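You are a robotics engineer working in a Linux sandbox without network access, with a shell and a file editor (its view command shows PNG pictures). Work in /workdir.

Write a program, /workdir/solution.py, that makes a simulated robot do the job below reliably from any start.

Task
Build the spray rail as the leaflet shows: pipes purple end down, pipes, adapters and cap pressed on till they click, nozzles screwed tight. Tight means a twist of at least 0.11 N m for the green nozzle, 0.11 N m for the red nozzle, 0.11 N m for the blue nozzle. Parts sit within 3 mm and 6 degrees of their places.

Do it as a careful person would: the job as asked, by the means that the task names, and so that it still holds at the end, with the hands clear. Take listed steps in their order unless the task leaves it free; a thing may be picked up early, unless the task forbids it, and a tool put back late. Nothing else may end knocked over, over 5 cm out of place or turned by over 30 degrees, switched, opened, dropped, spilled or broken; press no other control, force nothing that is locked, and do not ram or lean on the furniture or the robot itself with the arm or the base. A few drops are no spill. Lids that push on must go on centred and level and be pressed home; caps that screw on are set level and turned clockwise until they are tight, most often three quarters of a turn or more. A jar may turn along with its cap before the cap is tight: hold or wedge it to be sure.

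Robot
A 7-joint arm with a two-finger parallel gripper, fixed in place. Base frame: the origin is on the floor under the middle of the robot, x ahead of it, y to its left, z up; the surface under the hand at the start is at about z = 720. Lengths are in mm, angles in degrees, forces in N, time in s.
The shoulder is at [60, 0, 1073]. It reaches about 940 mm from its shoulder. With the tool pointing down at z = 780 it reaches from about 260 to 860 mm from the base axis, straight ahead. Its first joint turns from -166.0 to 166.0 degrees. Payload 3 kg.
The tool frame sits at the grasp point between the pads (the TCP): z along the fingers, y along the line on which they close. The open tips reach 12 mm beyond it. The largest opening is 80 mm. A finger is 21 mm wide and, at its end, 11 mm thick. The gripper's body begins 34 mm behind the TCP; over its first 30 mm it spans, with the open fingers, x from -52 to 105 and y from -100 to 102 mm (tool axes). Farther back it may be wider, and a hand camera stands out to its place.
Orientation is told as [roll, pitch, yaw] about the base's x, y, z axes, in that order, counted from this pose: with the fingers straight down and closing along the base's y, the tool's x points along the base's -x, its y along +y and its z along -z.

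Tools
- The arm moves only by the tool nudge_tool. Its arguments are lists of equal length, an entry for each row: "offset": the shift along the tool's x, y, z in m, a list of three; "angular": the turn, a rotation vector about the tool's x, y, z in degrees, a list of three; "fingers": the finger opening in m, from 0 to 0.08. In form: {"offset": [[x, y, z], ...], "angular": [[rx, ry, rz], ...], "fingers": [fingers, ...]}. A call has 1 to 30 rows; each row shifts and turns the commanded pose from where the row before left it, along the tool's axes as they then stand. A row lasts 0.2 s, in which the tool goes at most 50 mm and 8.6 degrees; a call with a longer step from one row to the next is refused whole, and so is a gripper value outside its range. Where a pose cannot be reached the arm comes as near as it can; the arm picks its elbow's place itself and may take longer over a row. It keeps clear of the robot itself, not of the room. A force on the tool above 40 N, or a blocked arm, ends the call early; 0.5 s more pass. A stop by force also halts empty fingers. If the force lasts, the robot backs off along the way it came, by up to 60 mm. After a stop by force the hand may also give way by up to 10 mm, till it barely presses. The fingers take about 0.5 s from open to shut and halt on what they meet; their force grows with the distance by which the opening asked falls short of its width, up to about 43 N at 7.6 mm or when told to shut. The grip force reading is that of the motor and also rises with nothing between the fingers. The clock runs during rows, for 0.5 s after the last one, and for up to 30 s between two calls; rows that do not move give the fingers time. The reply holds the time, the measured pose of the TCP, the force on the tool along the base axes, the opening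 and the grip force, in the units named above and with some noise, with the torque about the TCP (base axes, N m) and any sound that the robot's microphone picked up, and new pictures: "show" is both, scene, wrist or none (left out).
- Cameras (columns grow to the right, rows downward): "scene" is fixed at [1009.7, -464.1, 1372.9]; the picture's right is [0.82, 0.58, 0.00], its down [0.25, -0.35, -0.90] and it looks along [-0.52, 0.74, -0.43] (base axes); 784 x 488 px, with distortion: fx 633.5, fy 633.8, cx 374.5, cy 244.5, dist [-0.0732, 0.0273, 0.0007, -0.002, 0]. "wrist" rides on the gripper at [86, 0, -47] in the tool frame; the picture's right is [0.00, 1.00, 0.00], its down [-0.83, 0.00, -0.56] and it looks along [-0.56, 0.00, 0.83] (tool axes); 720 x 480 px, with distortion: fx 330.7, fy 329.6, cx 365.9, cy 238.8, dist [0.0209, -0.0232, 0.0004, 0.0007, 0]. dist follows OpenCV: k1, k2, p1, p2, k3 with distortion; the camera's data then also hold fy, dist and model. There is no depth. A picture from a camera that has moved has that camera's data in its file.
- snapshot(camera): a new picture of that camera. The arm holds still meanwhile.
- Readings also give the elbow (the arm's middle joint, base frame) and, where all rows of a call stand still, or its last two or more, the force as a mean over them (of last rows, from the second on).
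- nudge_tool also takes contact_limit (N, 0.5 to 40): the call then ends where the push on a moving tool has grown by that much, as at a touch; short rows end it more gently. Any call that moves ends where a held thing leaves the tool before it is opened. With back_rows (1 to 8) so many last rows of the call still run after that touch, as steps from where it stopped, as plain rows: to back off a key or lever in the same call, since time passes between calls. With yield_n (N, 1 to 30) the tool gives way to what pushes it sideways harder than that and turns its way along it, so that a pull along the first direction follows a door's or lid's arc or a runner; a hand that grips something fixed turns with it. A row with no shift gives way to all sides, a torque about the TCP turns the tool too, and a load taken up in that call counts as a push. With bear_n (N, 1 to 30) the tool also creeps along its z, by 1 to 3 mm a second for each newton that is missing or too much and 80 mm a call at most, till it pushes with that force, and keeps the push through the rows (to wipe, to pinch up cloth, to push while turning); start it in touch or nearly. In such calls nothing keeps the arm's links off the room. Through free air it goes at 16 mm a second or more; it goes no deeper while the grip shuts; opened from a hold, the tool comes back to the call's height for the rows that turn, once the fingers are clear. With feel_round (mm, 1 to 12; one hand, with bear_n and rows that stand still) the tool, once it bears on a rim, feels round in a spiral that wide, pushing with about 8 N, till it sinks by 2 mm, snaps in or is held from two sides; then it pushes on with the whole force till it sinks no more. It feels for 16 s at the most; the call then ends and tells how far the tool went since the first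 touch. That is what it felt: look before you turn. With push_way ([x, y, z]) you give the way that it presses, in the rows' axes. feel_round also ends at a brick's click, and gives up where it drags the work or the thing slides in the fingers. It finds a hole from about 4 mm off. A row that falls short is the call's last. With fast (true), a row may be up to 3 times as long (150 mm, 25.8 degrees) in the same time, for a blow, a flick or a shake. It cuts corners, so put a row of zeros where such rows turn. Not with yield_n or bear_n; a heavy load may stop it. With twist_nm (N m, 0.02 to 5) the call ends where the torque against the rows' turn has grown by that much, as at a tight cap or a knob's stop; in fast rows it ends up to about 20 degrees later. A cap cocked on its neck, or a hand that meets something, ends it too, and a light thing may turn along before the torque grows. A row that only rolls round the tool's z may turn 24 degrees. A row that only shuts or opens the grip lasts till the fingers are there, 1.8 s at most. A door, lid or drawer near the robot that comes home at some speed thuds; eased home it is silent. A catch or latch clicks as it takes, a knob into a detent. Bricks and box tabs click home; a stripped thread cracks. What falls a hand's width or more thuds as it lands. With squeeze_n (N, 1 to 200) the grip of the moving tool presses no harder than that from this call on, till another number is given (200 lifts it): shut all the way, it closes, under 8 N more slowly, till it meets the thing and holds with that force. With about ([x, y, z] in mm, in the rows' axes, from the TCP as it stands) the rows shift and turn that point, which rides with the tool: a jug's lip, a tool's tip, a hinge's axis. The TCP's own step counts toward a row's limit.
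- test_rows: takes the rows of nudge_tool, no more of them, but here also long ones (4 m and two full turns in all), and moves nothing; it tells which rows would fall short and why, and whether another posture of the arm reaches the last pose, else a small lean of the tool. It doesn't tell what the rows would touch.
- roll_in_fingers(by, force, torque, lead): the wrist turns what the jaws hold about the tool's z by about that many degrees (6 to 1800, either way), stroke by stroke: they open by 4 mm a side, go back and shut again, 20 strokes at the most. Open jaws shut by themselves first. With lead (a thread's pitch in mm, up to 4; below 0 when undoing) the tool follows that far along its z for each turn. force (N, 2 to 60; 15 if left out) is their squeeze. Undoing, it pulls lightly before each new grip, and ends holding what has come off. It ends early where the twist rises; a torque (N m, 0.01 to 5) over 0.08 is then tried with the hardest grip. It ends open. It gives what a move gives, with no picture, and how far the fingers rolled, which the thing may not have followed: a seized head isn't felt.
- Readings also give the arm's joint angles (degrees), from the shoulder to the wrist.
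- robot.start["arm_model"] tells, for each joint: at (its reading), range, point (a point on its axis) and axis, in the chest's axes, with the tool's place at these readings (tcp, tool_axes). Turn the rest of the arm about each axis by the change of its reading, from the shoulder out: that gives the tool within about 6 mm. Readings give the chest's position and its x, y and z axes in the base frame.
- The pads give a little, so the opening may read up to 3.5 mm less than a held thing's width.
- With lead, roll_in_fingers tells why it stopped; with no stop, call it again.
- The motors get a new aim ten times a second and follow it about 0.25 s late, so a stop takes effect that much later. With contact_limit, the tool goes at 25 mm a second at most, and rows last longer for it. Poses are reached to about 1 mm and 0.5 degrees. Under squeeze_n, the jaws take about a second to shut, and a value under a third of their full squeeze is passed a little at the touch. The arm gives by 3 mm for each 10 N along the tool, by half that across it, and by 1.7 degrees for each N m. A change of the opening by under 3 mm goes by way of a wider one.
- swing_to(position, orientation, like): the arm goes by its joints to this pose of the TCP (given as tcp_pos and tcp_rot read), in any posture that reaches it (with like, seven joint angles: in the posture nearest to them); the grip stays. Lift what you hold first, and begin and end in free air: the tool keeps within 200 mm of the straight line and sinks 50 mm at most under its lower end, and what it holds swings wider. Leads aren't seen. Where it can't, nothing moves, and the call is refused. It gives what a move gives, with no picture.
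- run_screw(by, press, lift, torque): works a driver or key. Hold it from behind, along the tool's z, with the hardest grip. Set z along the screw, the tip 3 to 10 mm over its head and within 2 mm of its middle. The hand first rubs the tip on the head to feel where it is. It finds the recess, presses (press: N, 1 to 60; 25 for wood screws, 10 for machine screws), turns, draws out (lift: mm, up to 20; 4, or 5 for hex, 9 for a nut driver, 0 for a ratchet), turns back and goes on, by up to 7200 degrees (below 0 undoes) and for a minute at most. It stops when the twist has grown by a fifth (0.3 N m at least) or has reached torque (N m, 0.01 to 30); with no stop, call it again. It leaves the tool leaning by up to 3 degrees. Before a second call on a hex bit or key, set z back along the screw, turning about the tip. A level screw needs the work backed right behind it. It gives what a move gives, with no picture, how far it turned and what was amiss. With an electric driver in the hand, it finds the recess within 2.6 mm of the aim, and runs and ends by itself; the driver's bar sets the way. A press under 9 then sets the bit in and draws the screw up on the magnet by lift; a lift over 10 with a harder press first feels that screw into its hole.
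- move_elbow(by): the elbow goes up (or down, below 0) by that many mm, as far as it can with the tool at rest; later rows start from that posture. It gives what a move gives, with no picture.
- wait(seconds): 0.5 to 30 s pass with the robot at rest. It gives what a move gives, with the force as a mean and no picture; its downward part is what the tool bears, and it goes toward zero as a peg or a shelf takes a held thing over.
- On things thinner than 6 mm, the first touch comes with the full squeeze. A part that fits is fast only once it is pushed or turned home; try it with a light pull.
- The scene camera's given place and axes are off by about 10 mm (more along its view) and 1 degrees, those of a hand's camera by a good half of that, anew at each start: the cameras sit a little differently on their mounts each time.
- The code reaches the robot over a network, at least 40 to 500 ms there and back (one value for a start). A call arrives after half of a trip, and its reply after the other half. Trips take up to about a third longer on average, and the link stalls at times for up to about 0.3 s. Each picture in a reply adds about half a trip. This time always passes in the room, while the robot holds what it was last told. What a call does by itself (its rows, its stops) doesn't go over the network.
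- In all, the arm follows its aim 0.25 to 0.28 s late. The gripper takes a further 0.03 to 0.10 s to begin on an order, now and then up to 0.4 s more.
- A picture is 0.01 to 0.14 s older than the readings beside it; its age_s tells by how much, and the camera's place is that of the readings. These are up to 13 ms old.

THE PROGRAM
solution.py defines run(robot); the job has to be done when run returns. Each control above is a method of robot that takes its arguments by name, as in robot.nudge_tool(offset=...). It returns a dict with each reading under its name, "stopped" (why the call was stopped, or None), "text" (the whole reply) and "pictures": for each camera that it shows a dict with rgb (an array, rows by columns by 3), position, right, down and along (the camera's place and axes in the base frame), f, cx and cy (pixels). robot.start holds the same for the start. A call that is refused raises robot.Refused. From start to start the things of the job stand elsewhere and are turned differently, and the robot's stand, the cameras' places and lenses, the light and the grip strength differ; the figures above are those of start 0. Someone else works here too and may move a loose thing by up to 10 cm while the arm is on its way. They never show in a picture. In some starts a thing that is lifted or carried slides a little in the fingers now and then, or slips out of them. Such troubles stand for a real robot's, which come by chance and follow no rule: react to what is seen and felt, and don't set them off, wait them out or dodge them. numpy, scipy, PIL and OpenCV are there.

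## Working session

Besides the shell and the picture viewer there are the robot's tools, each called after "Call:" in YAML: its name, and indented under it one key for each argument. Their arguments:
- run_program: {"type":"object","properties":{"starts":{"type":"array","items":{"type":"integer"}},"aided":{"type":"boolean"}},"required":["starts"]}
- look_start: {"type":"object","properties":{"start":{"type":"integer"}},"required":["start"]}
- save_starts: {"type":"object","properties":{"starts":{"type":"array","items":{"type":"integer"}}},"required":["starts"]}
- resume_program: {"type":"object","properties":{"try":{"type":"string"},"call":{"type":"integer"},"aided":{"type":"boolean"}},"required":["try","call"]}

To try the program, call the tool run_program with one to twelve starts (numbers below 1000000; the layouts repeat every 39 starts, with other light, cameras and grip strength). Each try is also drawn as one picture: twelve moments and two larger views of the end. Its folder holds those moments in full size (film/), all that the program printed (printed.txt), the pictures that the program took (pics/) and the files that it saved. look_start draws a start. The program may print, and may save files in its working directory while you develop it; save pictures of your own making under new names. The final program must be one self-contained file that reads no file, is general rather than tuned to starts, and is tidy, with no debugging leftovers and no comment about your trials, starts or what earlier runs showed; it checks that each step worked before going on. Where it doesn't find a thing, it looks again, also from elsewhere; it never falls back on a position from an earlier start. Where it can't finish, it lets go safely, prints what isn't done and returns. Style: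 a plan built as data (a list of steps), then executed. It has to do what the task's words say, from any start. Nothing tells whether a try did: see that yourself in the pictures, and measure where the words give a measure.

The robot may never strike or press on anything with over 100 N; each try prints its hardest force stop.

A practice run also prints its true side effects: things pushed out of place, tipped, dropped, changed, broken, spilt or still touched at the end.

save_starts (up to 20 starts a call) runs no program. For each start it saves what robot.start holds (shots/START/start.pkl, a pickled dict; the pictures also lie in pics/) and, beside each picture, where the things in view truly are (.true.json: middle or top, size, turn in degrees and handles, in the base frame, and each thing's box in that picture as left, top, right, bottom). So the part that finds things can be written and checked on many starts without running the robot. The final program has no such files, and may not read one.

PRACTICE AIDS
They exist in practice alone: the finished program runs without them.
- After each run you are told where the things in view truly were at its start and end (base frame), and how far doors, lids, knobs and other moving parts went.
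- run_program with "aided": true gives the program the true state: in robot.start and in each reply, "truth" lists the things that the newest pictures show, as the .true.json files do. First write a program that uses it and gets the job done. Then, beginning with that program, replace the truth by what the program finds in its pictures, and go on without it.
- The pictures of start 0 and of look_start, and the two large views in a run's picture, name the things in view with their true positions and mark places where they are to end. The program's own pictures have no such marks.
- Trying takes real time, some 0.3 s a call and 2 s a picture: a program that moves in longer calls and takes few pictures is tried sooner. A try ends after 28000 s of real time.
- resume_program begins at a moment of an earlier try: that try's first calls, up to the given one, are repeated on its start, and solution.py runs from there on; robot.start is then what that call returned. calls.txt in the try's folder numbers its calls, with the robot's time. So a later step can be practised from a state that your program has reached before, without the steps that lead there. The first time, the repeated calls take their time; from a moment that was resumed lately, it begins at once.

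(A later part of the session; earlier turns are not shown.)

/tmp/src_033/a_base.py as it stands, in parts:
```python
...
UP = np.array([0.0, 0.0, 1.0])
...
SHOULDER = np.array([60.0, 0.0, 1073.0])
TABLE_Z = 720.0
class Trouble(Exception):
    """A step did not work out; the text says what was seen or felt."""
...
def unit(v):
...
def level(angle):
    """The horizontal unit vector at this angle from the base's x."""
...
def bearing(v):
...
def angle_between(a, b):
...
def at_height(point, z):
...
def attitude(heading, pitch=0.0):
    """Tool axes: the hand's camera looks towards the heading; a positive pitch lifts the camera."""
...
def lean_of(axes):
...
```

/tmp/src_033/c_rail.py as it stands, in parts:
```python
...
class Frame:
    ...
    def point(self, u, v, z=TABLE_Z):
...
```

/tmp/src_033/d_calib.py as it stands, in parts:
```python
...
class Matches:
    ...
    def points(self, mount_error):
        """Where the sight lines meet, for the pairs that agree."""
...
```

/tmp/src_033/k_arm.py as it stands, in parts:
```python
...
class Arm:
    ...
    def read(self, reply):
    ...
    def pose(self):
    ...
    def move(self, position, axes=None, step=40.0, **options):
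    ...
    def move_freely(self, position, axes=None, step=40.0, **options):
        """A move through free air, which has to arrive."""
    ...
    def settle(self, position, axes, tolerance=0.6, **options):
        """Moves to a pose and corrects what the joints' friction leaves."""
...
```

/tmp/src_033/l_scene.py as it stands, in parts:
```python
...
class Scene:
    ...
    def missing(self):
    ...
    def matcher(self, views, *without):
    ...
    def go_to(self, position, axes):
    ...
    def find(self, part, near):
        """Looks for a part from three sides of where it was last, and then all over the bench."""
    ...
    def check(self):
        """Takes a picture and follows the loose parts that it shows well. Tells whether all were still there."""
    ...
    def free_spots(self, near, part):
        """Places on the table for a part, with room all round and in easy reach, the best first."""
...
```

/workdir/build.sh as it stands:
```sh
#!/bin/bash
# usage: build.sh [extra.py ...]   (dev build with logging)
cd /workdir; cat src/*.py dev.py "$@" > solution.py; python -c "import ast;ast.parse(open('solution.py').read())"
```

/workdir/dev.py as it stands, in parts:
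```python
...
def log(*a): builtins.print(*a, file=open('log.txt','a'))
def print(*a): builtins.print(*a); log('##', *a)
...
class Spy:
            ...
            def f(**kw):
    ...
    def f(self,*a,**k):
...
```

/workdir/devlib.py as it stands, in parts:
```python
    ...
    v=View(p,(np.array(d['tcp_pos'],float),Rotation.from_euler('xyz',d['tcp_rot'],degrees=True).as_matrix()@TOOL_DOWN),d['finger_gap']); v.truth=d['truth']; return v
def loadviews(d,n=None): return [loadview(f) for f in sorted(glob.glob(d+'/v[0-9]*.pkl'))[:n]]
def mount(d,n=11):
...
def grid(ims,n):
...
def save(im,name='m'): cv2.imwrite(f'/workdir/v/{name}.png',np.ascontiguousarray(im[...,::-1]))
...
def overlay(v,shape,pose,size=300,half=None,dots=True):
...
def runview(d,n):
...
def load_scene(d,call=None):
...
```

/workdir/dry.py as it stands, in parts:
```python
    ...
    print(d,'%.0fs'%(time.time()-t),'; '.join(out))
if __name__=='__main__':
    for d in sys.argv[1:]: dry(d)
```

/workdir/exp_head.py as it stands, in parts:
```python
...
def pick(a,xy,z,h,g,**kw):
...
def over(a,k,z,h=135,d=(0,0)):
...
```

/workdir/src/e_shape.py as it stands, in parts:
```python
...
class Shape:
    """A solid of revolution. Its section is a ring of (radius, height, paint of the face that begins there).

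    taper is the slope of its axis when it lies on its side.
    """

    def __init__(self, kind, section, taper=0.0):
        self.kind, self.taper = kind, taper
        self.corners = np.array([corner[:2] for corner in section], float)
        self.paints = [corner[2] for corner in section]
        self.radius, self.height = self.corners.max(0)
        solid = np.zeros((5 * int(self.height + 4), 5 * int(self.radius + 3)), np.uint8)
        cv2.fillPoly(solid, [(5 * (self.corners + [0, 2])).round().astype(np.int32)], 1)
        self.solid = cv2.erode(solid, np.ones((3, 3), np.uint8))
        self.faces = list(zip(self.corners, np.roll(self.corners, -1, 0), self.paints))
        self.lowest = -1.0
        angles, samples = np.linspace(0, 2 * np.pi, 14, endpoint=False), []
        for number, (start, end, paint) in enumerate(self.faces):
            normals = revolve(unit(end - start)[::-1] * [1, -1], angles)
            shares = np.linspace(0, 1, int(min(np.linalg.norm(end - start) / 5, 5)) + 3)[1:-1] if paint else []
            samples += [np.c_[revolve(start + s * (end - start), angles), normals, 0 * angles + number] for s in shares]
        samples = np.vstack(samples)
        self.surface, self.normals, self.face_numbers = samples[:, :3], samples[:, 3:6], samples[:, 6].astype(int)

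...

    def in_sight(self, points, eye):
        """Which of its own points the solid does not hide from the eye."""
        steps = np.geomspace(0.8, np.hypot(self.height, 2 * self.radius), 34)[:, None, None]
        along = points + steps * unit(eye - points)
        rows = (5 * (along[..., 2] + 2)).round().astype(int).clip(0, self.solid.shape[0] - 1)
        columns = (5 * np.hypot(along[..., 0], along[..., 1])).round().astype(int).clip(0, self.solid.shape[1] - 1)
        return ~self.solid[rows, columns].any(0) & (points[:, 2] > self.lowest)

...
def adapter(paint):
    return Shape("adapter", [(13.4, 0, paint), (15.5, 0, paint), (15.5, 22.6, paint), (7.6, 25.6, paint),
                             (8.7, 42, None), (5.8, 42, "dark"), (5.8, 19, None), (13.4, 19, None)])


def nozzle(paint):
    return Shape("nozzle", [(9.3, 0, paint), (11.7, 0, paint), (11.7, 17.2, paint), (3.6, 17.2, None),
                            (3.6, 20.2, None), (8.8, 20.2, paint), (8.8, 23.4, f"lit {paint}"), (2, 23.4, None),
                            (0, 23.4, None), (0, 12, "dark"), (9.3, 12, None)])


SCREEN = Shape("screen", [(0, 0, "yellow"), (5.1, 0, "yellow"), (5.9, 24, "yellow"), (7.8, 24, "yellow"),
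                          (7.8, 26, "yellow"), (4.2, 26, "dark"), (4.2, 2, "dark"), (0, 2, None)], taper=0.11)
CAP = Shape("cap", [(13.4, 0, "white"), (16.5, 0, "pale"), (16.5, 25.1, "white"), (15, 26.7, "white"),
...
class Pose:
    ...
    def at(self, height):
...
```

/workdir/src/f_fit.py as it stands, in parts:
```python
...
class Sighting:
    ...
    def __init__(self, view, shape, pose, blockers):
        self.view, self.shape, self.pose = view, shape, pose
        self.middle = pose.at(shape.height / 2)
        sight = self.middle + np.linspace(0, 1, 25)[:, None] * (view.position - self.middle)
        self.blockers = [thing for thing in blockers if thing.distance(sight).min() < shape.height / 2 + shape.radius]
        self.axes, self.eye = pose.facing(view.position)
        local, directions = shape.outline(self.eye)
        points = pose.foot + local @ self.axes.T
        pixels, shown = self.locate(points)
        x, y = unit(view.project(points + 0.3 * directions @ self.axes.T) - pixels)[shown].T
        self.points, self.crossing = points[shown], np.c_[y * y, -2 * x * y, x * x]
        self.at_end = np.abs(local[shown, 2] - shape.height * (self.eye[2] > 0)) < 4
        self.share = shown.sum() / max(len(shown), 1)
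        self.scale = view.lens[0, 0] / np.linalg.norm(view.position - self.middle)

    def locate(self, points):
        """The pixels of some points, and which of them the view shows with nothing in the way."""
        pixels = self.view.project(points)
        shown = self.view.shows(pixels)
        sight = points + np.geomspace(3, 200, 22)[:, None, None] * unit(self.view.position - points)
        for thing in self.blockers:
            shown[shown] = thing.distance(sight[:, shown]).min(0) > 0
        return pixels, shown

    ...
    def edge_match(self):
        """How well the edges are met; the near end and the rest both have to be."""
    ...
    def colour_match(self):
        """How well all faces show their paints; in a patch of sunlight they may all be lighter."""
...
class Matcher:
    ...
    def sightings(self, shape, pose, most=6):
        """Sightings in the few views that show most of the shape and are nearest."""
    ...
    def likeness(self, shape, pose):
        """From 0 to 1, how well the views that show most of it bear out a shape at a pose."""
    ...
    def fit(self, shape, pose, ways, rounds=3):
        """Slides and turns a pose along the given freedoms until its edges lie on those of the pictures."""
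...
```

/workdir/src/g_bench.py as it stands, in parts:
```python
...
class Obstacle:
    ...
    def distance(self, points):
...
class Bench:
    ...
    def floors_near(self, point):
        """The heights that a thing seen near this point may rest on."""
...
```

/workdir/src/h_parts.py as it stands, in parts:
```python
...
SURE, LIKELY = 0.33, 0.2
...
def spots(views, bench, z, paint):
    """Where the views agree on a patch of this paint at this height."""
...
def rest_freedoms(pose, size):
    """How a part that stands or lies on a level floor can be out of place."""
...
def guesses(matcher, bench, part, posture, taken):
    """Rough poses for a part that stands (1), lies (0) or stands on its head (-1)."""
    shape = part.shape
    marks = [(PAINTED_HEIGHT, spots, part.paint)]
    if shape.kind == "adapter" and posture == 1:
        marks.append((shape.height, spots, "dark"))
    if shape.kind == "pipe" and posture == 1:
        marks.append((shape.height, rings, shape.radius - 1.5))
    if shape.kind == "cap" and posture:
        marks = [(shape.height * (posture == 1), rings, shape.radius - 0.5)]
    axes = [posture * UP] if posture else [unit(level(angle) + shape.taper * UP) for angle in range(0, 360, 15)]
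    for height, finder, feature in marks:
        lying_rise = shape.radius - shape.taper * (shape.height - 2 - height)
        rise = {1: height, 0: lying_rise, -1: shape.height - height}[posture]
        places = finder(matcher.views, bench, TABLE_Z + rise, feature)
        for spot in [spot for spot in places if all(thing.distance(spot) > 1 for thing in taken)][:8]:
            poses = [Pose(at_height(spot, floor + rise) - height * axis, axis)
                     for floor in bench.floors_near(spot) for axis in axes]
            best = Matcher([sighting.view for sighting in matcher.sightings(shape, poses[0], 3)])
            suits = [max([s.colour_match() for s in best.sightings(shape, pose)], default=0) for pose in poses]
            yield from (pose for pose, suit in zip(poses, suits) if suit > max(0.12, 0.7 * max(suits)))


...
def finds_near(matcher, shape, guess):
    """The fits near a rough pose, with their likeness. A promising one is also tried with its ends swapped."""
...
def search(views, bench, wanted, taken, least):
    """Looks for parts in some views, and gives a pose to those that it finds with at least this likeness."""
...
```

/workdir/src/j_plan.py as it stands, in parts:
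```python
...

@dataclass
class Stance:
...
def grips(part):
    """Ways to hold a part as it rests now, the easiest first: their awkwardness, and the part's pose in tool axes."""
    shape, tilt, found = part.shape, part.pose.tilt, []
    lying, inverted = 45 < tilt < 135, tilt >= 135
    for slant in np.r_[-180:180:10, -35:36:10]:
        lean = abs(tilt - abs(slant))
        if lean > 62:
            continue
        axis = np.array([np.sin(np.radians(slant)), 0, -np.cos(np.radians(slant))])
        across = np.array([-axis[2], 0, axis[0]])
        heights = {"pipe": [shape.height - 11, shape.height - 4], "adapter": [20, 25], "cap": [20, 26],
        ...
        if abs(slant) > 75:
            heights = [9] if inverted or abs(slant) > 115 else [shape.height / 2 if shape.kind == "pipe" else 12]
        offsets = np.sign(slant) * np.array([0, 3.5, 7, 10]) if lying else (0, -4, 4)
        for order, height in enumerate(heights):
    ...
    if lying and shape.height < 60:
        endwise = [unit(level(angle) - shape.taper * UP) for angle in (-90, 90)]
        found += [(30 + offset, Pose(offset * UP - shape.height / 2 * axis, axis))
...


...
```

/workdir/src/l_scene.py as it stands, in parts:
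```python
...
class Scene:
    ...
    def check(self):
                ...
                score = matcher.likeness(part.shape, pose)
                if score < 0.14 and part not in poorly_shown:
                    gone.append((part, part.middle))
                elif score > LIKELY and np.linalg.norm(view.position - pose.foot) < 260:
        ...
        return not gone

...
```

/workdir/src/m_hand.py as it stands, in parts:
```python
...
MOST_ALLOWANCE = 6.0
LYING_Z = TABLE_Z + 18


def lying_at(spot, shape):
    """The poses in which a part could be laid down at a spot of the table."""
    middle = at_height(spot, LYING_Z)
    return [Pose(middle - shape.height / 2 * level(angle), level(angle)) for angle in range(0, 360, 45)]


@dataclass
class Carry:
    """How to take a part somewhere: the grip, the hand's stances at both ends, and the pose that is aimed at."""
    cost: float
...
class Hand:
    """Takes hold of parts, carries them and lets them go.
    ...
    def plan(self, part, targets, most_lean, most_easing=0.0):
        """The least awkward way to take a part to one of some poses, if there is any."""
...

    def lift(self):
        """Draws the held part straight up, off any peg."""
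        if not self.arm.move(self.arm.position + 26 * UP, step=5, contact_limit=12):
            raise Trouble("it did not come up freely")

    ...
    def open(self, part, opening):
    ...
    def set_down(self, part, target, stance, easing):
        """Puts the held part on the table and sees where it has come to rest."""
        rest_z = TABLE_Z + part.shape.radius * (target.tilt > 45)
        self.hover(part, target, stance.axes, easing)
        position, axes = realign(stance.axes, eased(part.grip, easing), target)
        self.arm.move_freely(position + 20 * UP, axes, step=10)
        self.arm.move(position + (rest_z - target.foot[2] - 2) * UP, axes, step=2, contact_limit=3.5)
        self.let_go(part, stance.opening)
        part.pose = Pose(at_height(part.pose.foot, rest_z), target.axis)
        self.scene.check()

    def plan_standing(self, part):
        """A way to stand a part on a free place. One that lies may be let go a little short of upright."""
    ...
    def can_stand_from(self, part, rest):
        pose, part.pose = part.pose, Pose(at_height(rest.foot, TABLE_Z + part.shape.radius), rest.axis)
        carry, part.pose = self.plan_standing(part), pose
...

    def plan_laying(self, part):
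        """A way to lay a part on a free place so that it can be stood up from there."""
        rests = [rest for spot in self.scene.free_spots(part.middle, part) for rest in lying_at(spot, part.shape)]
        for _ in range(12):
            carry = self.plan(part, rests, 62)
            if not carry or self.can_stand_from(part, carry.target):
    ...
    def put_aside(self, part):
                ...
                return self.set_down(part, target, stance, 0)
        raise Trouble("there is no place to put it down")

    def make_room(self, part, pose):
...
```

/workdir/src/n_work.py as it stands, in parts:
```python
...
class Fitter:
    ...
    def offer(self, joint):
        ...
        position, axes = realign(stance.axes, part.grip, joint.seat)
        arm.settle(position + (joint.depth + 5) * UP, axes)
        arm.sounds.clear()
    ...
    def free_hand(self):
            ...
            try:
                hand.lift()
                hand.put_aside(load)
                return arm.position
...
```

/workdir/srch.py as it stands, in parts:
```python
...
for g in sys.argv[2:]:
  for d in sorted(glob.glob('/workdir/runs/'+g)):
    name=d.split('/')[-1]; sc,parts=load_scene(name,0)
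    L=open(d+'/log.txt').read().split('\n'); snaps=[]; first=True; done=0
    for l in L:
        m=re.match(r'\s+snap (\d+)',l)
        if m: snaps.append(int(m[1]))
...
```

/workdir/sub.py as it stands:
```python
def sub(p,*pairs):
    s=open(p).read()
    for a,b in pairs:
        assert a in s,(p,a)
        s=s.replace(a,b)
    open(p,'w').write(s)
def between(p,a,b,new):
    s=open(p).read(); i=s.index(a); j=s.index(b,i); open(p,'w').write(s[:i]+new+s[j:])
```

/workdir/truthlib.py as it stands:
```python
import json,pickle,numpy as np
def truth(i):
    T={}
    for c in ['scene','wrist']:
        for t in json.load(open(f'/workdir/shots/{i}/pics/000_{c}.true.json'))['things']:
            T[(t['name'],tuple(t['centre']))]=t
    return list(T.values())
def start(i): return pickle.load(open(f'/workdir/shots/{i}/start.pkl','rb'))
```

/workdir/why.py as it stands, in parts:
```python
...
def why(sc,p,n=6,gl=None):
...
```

View /workdir/v/m.png

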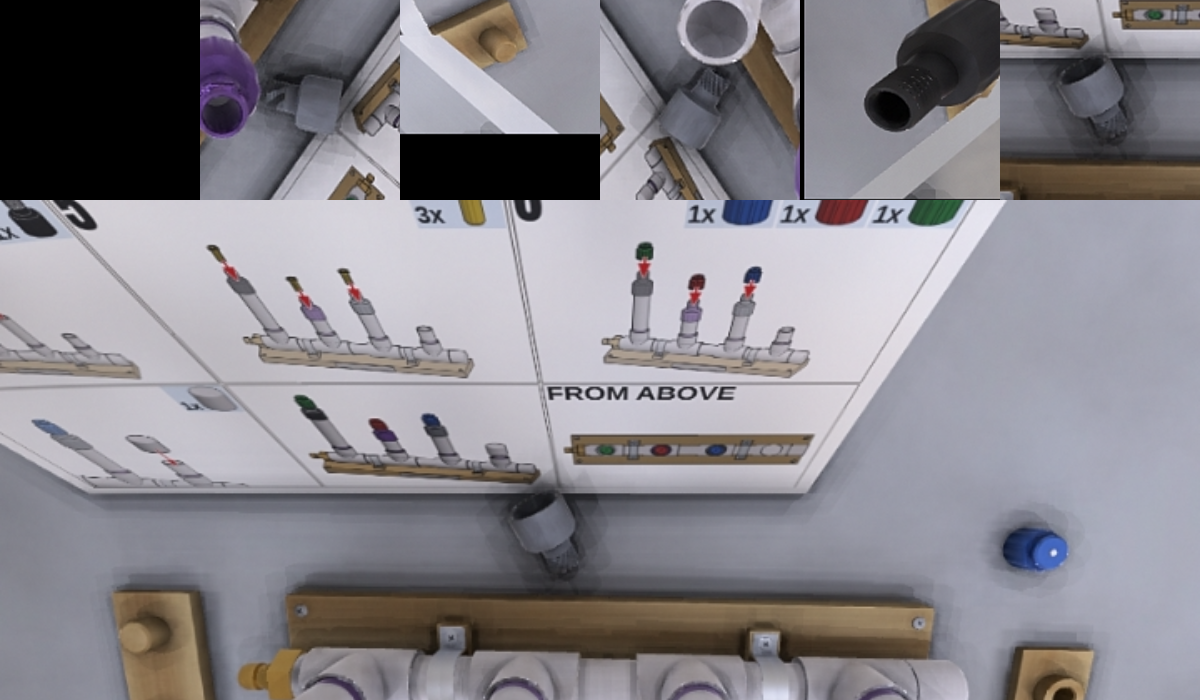

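```bash
cd /workdir; cat > t.py <<'E'
from sub import *
sub('src/e_shape.py',('''    taper is the slope of its axis when it lies on its side.
''','''    tapers are the slopes that its axis can have when it lies on its side.
'''),('section, taper=0.0):\n        self.kind, self.taper = kind, taper','section, tapers=(0.0,)):\n        self.kind, self.tapers = kind, tapers'),
('''    def in_sight(self''','''    def resting(self, point, height, axis, floor):
        """The pose in which it rests on a floor, with the place at this height of its axis over a point."""
        rise = (self.corners @ [np.hypot(*axis[:2]), -axis[2]]).max()
        return Pose(at_height(point - height * axis, floor + rise), axis)

    def in_sight(self'''),
('(5.8, 19, None), (13.4, 19, None)])','(5.8, 19, None), (13.4, 19, None)], (0.0, -0.35))'),
('(0, 12, "dark"), (9.3, 12, None)])','(0, 12, "dark"), (9.3, 12, None)], (0.0, -0.35))'),
('(0, 2, None)], taper=0.11)','(0, 2, None)], (0.11,))'))
sub('src/f_fit.py',('''        sight = self.middle + np.linspace(0, 1, 25)[:, None] * (view.position - self.middle)
        self.blockers = [thing for thing in blockers if thing.distance(sight).min() < shape.height / 2 + shape.radius]
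''','''        depths = np.arange(3, np.linalg.norm(view.position - self.middle), 6.0)
        sight, reach = self.middle + depths[:, None] * unit(view.position - self.middle), shape.height / 2 + shape.radius
        self.blockers = [(thing, depths[thing.distance(sight) < reach]) for thing in blockers]
'''),('''        sight = points + np.geomspace(3, 200, 22)[:, None, None] * unit(self.view.position - points)
        for thing in self.blockers:
            shown[shown] = thing.distance(sight[:, shown]).min(0) > 0
''','''        for thing, depths in self.blockers:
            if len(depths):
                sight = points[shown] + depths[:, None, None] * unit(self.view.position - points[shown])
                shown[shown] = thing.distance(sight).min(0) > 0
'''))
between('src/h_parts.py','    axes = [posture * UP]','            best = Matcher','''    lying = [unit(level(angle) + taper * UP) for taper in shape.tapers for angle in range(0, 360, 15)]
    axes = [posture * UP] if posture else lying
    for height, finder, feature in marks:
        z = shape.resting(np.zeros(3), height, axes[0], TABLE_Z).at(height)[2]
        places = finder(matcher.views, bench, z, feature)
        for spot in [spot for spot in places if all(thing.distance(spot) > 1 for thing in taken)][:8]:
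            poses = [shape.resting(spot, height, axis, floor) for floor in bench.floors_near(spot) for axis in axes]
''')
sub('src/j_plan.py',('''            heights = [9] if inverted or abs(slant) > 115 else [shape.height / 2 if shape.kind == "pipe" else 12]
''','''            heights = [9, 4] if inverted or abs(slant) > 115 else [shape.height / 2 if shape.kind == "pipe" else 12]
'''),('unit(level(angle) - shape.taper * UP)','unit(level(angle) - part.pose.axis[2] * UP)'))
sub('src/l_scene.py',('''                if score < 0.14 and part not in poorly_shown:
''','''                beside = matcher.fit(part.shape, pose, rest_freedoms(pose, 16)) if score < SURE else pose
                if max(0.14, 0.65 * matcher.likeness(part.shape, beside)) > score and part not in poorly_shown:
'''))
between('src/m_hand.py','LYING_Z =','@dataclass','''

def lying_at(spot, shape):
    """The poses in which a part could be laid down at a spot of the table, each a little above it."""
    axes = [unit(level(angle) + shape.tapers[0] * UP) for angle in range(0, 360, 45)]
    return [shape.resting(spot, shape.height / 2, axis, TABLE_Z + max(18 - shape.radius, 0)) for axis in axes]


''')
sub('src/m_hand.py',('''        rest_z = TABLE_Z + part.shape.radius * (target.tilt > 45)
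''','''        rest = part.shape.resting(target.foot, 0, target.axis, TABLE_Z)
'''),('position + (rest_z - target.foot[2] - 2) * UP','position + rest.foot - target.foot - 2 * UP'),
('''        part.pose = Pose(at_height(part.pose.foot, rest_z), target.axis)
        self.scene.check()
''','''        part.pose = part.shape.resting(part.pose.foot, 0, target.axis, TABLE_Z)
        if easing or target.tilt > 45:
            self.scene.find(part, part.middle)
        else:
            self.scene.check()
'''),
('Pose(at_height(rest.foot, TABLE_Z + part.shape.radius), rest.axis)','part.shape.resting(rest.foot, 0, rest.axis, TABLE_Z)'),
('''    def lift(self):
        """Draws the held part straight up, off any peg."""
        if not self.arm.move(self.arm.position + 26 * UP, step=5, contact_limit=12):
''','''    def lift(self, step=5.0, force=12.0):
        """Draws the held part straight up, off any peg."""
        if not self.arm.move(self.arm.position + 26 * UP, step=step, contact_limit=force):
'''),
('''        raise Trouble("there is no place to put it down")
''','''        for spot in spots[:1]:
            self.scene.go_to(spot + (part.shape.height + 50) * UP, attitude(bearing(spot - SHOULDER) + 45))
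        raise Trouble("it cannot be set down squarely")
'''))
sub('src/n_work.py',('''                hand.lift()
''','''                hand.lift(step=1.0, force=4)
'''),('arm.settle(position + (joint.depth + 5) * UP, axes)','arm.settle(position + (joint.depth + 5) * UP, axes, contact_limit=4)'))
E
python t.py; grep -n "LYING_Z\|\.taper\b" src/*.py; cat > t.py <<'E'
from why import *
import re
def state(sc,v):
    for p in sc.parts: s=v.state[p.name]; p.pose=s[0] and Pose(*s[0]); p.grip=s[1] and Pose(*s[1]); p.fitted=s[2]
def case(name,mark,n=3,least=LIKELY):
    d='/workdir/runs/'+name; sc,parts=load_scene(name,0); L=open(d+'/log.txt').read(); i=L.index(mark); k=int(re.findall(r'snap (\d+)',L[:i])[-1])
    vs=[runview(d,j) for j in range(k-n+1,k+1)]; state(sc,vs[-1]); p=sc.missing()[0]; t=time.time(); sc.search(vs,least)
    print(name,p.name,'%.0fs'%(time.time()-t),p.pose and (p.middle,round(p.pose.tilt),round(sc.matcher(vs,p).likeness(p.shape,p.pose),2)),{(tuple(t['centre']),t['tilt']) for v in vs for t in v.truth if t['name']==p.name})
    if p.pose:
        h=Hand(sc.arm,sc); t=time.time(); c=h.plan_standing(p) if p.pose.tilt<135 else None; w='stand'
        if not c: c=h.plan_laying(p); w='lay'
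        print('   ',w,c and (round(c.cost),c.grip,round(lean_of(c.pick.axes)),round(lean_of(c.place.axes))),'%.0fs'%(time.time()-t))
        if not c: why(sc,p)
if __name__=='__main__':
  case('034_start59','grey adapter 0.33')
  case('034_start62','> black adapter 0.32',10)
  case('034_start57','> red nozzle 0.24',10)
  case('034_start57','> red nozzle 0.38')
E
python t.py
```

```text
034_start59 grey adapter 42s (array([-52.94, 685.55, 735.16]), 109, np.float64(0.32)) {((339.0, 643.0, 736.0), 110)}
    lay (13, Pose(foot=array([13.03, -0.  ,  4.81]), axis=array([-0.98,  0.  ,  0.17])), 9, 10) 46s
034_start62 black adapter 51s (array([ 86.86, 683.51, 735.16]), 109, np.float64(0.44)) {((87.0, 684.0, 736.0), 110)}
    lay (13, Pose(foot=array([-13.03,   0.  ,   4.81]), axis=array([0.98, 0.  , 0.17])), 9, 10) 51s
034_start57 red nozzle 21s (array([665.15, 214.11, 732.86]), 109, np.float64(0.43)) {((664.0, 214.0, 733.0), 109)}
    lay (16, Pose(foot=array([-13.55,   0.  ,   7.76]), axis=array([0.98, 0.  , 0.17])), 9, 10) 20s
034_start57 red nozzle 0s (array([572.78, 253.94, 731.7 ]), 180, np.float64(0.42)) {((572.0, 254.0, 731.0), 180)}
    lay None 18s
red nozzle [305. -31.] axis [ 0.  0. -1.] cols: min clear reach cost lean heading slant
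   [   6.   79.   10.    0.    0. -180.] [ 0.  0. -4.] table[0. 0.] [-10.  17.  12.]
   [   6.   69.   10.    0.  -10. -180.] [ 0.  0. -4.] table[0. 0.] [-10.  17.  12.]
   [   6.   59.   10.    0.  -20. -180.] [ 0.  0. -4.] table[0. 0.] [-11.  17.  12.]
   [   6.   49.   10.    0.  -30. -180.] [ 0.  0. -4.] table[0. 0.] [-10.  17.  12.]
   [   6.   39.   10.    0.  -40. -180.] [ 0.  0. -4.] table[0. 0.] [-11.  17.  12.]
   [   6.   29.   10.    0.  -50. -180.] [ 0.  0. -4.] table[0. 0.] [-11.  17.  12.]
```

```bash
cd /workdir; cp t.py case.py; rm -f v/m.png; cat > t.py <<'E'
from case import *
d='/workdir/runs/034_start59'; sc,parts=load_scene('034_start59',0); vs=[runview(d,j) for j in (109,110,111)]; state(sc,vs[-1]); p=sc.missing()[0]
import devlib
SC={}; _s=devlib.share_out
def so(f,*a):
    r=_s(f,*a); SC['f']=sorted(f,key=lambda x:-x[0]); return r
devlib.share_out=so
sc.search(vs,0.1); print([(round(s,2),q.at(sh.height/2).round(),round(q.tilt)) for s,sh,q in SC['f'][:24:2]])
ss=sc.matcher(vs,p).sightings(p.shape,p.pose); print([(s.share,s.edge_match(),s.colour_match(),[(t.middle,len(x)) for t,x in s.blockers if len(x)]) for s in ss])
ims=[overlay(s.view,p.shape,p.pose,300,half=70) for s in ss]+[overlay(ss[0].view,p.shape,parts['black adapter'].pose,300)]
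save(grid(ims,len(ims)))
d='/workdir/runs/034_start57'; sc,parts=load_scene('034_start57',0); v=runview(d,len(glob.glob(d+'/v[0-9]*.pkl'))); state(sc,v); p=parts['red nozzle']; p.pose=Pose(np.array([572.5,254,743.4]),-UP)
gl=[g for g in grips(p) if 115<angle_between(g[1].axis,-UP)<153]
why(sc,p,5,gl); h=Hand(sc.arm,sc)
rests=[r for s in sc.free_spots(p.middle,p) for r in lying_at(s,p.shape)]
print(h.plan(p,rests,62))
q=replace(p,pose=rests[0]); why(sc,q,5,gl)
E
python t.py
```

```text
[(np.float64(0.29), array([-53., 685., 735.]), 109), (np.float64(0.28), array([-51., 686., 735.]), 109), (np.float64(0.26), array([-41., 683., 736.]), 90), (np.float64(0.24), array([-53., 682., 735.]), 109), (np.float64(0.23), array([-52., 682., 735.]), 109), (np.float64(0.22), array([187., 249., 736.]), 90), (np.float64(0.21), array([187., 247., 736.]), 90), (np.float64(0.19), array([-40., 684., 735.]), 109), (np.float64(0.19), array([-49., 683., 736.]), 90), (np.float64(0.19), array([-49., 682., 736.]), 90), (np.float64(0.17), array([-43., 684., 736.]), 90), (np.float64(0.17), array([-54., 687., 736.]), 90)]
[(np.float64(0.3900709219858156), np.float64(0.5016317860692402), np.float64(1.0199999837055318), [(array([212.18, 658.97, 840.5 ]), 14), (array([211.77, 658.75, 897.8 ]), 16), (array([211.77, 658.75, 905.8 ]), 17)])]
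red nozzle [305. -31.] axis [-0. -0. -1.] cols: min clear reach cost lean heading slant
   [   2.   18.   28.   30.  140. -150.] [ 2.  0. -3.] table[0. 0.] [-10.  17.  12.]
   [   2.   51.   28.   30.  130. -150.] [ 2.  0. -3.] table[0. 0.] [-11.  17.  12.]
   [   2.   86.   28.   30.  120. -150.] [ 2.  0. -3.] table[0. 0.] [-10.  17.  12.]
   [   2.  111.   28.   30.  110. -150.] [ 2.  0. -3.] table[0. 0.] [-10.  17.  12.]
   [   2.  121.   28.   30.  100. -150.] [ 2.  0. -3.] table[0. 0.] [-10.  17.  12.]
None
red nozzle [316. -30.] axis [1. 0. 0.] cols: min clear reach cost lean heading slant
```

View /workdir/v/m.png

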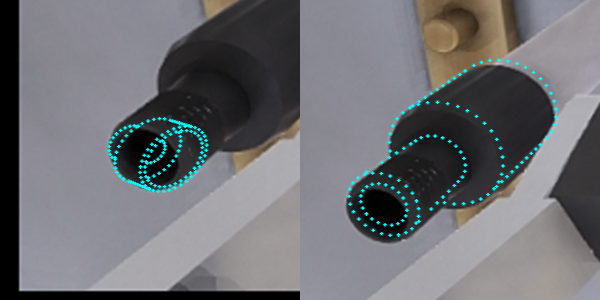

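```bash
cd /workdir; cat > t.py <<'E'
from sub import *
sub('src/f_fit.py',('shown[shown] = thing.distance(sight).min(0) > 0','shown[shown] = (thing.distance(sight) > 0.02 * depths[:, None]).all(0)'))
sub('src/m_hand.py',('''        """A way to lay a part on a free place so that it can be stood up from there."""
''','''        """A way to lay a part on a free place so that it can be stood up from there. An upturned one may tip over."""
        most_easing = min(30, 1000 / part.shape.height) * (part.pose.tilt > 135)
'''),('carry = self.plan(part, rests, 62)','carry = self.plan(part, rests, 62, most_easing)'),
('''        self.arm.move_freely(position + 20 * UP, axes, step=10)
        self.arm.move(position + rest.foot - target.foot - 2 * UP, axes, step=2, contact_limit=3.5)
''','''        if self.arm.move(position + 20 * UP, axes, step=5, contact_limit=3.5):
            self.arm.move(position + rest.foot - target.foot - 2 * UP, axes, step=2, contact_limit=3.5)
'''))
E
python t.py; cat > t.py <<'E'
from case import *
d='/workdir/runs/034_start59'; sc,parts=load_scene('034_start59',0); vs=[runview(d,j) for j in (109,110,111)]; state(sc,vs[-1]); p=sc.missing()[0]
print(spots(vs,sc.bench,735.5,'charcoal')[:30,:2].round().tolist())
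print([round(float(o.distance(np.array([339,643,761.])))) for o in sc.bench.walls+sc.bench.manifold])
m=sc.matcher(vs)
for a in range(0,360,30):
    g=p.shape.resting(np.array([339,643,0.]),21,unit(level(a)-.35*UP),720); print(a,[(round(f[0],2),f[2].at(21).round(),round(bearing(f[2].axis))) for f in finds_near(m,p.shape,g)])
case('034_start57','> red nozzle 0.38')
E
python t.py
```

```text
[[531.0, 278.0], [-65.0, 525.0], [-66.0, 686.0], [75.0, 681.0], [188.0, 269.0], [83.0, 376.0], [70.0, 658.0], [54.0, 404.0], [367.0, 636.0], [34.0, 651.0], [308.0, 638.0], [10.0, 705.0], [326.0, 673.0], [287.0, 716.0], [134.0, 324.0], [460.0, 478.0], [258.0, 546.0], [155.0, 303.0], [235.0, 769.0], [109.0, 349.0], [18.0, 604.0], [377.0, 562.0], [354.0, 662.0], [70.0, 388.0], [216.0, 241.0], [204.0, 601.0], [352.0, 586.0], [435.0, 574.0], [-35.0, 494.0], [198.0, 803.0]]
[525, 727, 358, 39, 59, 112, 64, 96, 171]
0 [(np.float64(0.16), array([353., 654., 735.]), -7), (np.float64(0.15), array([352., 657., 735.]), 173)]
30 [(np.float64(0.18), array([328., 632., 735.]), 37), (np.float64(0.13), array([329., 635., 735.]), -135)]
60 [(np.float64(0.14), array([342., 651., 735.]), 67), (np.float64(0.17), array([339., 646., 735.]), -110)]
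90 [(np.float64(0.16), array([334., 653., 735.]), 86), (np.float64(0.12), array([336., 650., 735.]), -87)]
120 [(np.float64(0.14), array([350., 645., 735.]), 105), (np.float64(0.12), array([346., 642., 735.]), -73)]
150 [(np.float64(0.19), array([339., 654., 735.]), 157), (np.float64(0.18), array([343., 652., 735.]), -23)]
180 [(np.float64(0.17), array([339., 652., 735.]), 179), (np.float64(0.15), array([344., 653., 735.]), 3)]
210 [(np.float64(0.14), array([352., 641., 735.]), -149), (np.float64(0.15), array([353., 638., 735.]), 29)]
240 [(np.float64(0.3), array([339., 644., 735.]), -110), (np.float64(0.15), array([335., 650., 735.]), 68)]
270 [(np.float64(0.26), array([339., 644., 735.]), -106), (np.float64(0.13), array([345., 646., 735.]), 80)]
300 [(np.float64(0.12), array([315., 635., 735.]), -53), (np.float64(0.13), array([323., 639., 735.]), 125)]
330 [(np.float64(0.17), array([350., 647., 735.]), -29), (np.float64(0.16), array([344., 652., 735.]), 149)]
034_start57 red nozzle 0s (array([572.78, 253.94, 731.7 ]), 180, np.float64(0.42)) {((572.0, 254.0, 731.0), 180)}
    lay (119, Pose(foot=array([-5.46,  0.  , -1.46]), axis=array([0.5 , 0.  , 0.87])), 30, 45) 229s
```

```bash
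cd /workdir; awk 'length>120{print FILENAME": "FNR}' src/*.py; (timeout 560 python srch.py survey '034_start*' '032_start4[0-3]' > /tmp/a.txt 2>&1 &) ; timeout 560 python srch.py finds '034_start5[78]' '034_start6[01]'; sleep 20; cat /tmp/a.txt
```

```text
src/f_fit.py: 31
034_start57 v20 1s ['green nozzle 0.44 err 0.7 tilt 0/0']
034_start57 v25 1s ['green nozzle 0.39 err 1.3 tilt 0/0']
034_start57 v74 28s ['red nozzle 0.37 err 0.8 tilt 109/109']
034_start57 v91 1s ['red nozzle 0.38 err 1.0 tilt 180/180']
034_start57 v94 1s ['red nozzle 0.35 err 0.9 tilt 180/180']
034_start58 v20 8s ['short riser 0.34 err 1.3 tilt 90/90']
034_start58 v35 3s ['flush cap 0.60 err 0.4 tilt 0/0', 'green nozzle 0.48 err 0.8 tilt 0/0']
034_start58 v68 25s ['first screen MISSING']
034_start60 v16 1s ['red nozzle 0.51 err 1.1 tilt 0/0']
034_start60 v37 3s ['purple adapter 0.40 err 0.8 tilt 0/0']
034_start61 v16 3s ['black adapter 0.39 err 0.7 tilt 0/0']
034_start61 v33 11s ['stub pipe 0.39 err 1.1 tilt 90/90']
034_start61 v50 4s ['medium riser 0.56 err 0.3 tilt 0/0']
034_start61 v67 4s ['grey adapter 0.34 err 0.8 tilt 0/0']
034_start61 v104 36s ['flush cap MISSING']
034_start57 41s []
034_start58 44s []
034_start59 41s []
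```

```bash
cd /workdir; python - <<'E'
from sub import *
sub('src/f_fit.py',('''        sight, reach = self.middle + depths[:, None] * unit(view.position - self.middle), shape.height / 2 + shape.radius
        self.blockers = [(thing, depths[thing.distance(sight) < reach]) for thing in blockers]
''','''        sight = self.middle + depths[:, None] * unit(view.position - self.middle)
        self.blockers = [(thing, depths[thing.distance(sight) < shape.height / 2 + shape.radius]) for thing in blockers]
'''))
E
awk 'length>120{print FILENAME": "FNR}' src/*.py; ./sl 034_start58 170 | grep -A8 "DROPPED first"; ./sl 034_start61 170 | grep -A12 "DROPPED flush"; sleep 120; cat /tmp/a.txt
```

```text
## DROPPED first screen [224.5, -416.1, 833.2] [ 215. -212.]
## first screen: the arm was stopped on its way (the held thing left the tool)
   SEARCH cpu 22 missing ['first screen']
   SEARCH cpu 49 missing []
     > first screen 0.34 [209.7, -459.3, 726.6] tilt 84 light -0.55
   PLAN first screen cpu 4.5 cost 99.3 grip [-16.7, 0.0, 21.2] slant 60 easing 0 pick h72 lean 24 open 32 place h40 lean 60 open 32
   GRIP first screen [-17.6, 0.0, 21.3] [86.6, -0.0, -50.0] TRUE [210.0, -460.0, 727.0] tilt 84 err [0.5, 0.9, -0.4]
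   HELD first screen [-23.2, 0.0, 24.5] [86.6, -0.0, -50.0] scr 0.26 scr 0.32 scr 0.32 scr 0.35 TRUE [624.0, -322.0, 980.0] tilt 2 err [-0.5, -0.3, -6.0]
   MATE [622.1, -317.9, 902.6] moved [0.0, -0.3] ada 0.00
## DROPPED flush cap [544.2, 466.4, 935.5] [135.  -0.]
## flush cap: the arm was stopped on its way (the held thing left the tool)
   ABOVE flush cap None cap 0.11 TRUE [384.0, 307.0, 737.0] tilt 90 err [160.2, 159.9, 87.9]
   SEARCH cpu 33 missing ['flush cap']
   SEARCH cpu 67 missing []
     > flush cap 0.36 [383.3, 307.0, 736.5] tilt 90 light -0.19
   PLAN flush cap cpu 1.6 None
   PLAN flush cap cpu 5.8 None
   PLAN flush cap cpu 6.8 cost 5.4 grip [-12.0, 0.0, 7.0] slant 90 easing 0 pick h23 lean 0 open 49 place h180 lean 0 open 49
   PLAN flush cap cpu 36.5 cost 90.8 grip [-12.3, 0.0, 18.7] slant 60 easing 10 pick h180 lean 30 open 49 place h100 lean 50 open 49
   GRIP flush cap [-12.5, 0.0, 7.2] [100.0, 0.0, 0.4] TRUE [384.0, 307.0, 737.0] tilt 90 err [0.7, 0.4, -0.5]
   HELD flush cap [-12.5, 0.0, 7.0] [100.0, 0.0, 0.4] cap 0.33 cap 0.28 cap 0.36 cap 0.39 TRUE [348.0, 349.0, 777.0] tilt 90 err [-0.7, -0.3, -0.2]
   PLAN flush cap cpu 2.5 cost 79.7 grip [8.9, -0.0, 20.5] slant 50 easing 0 pick h0 lean 40 open 49 place h120 lean 50 open 49
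034_start57 41s []
034_start58 44s []
034_start59 41s []
034_start60 39s []
034_start61 40s []
034_start62 41s []
```

```bash
cd /workdir; sed -i 's/^SEED=2/SEED=3/' drops.py; ./build.sh drops.py; pkill -f srch.py
```

```text
(no output)
```

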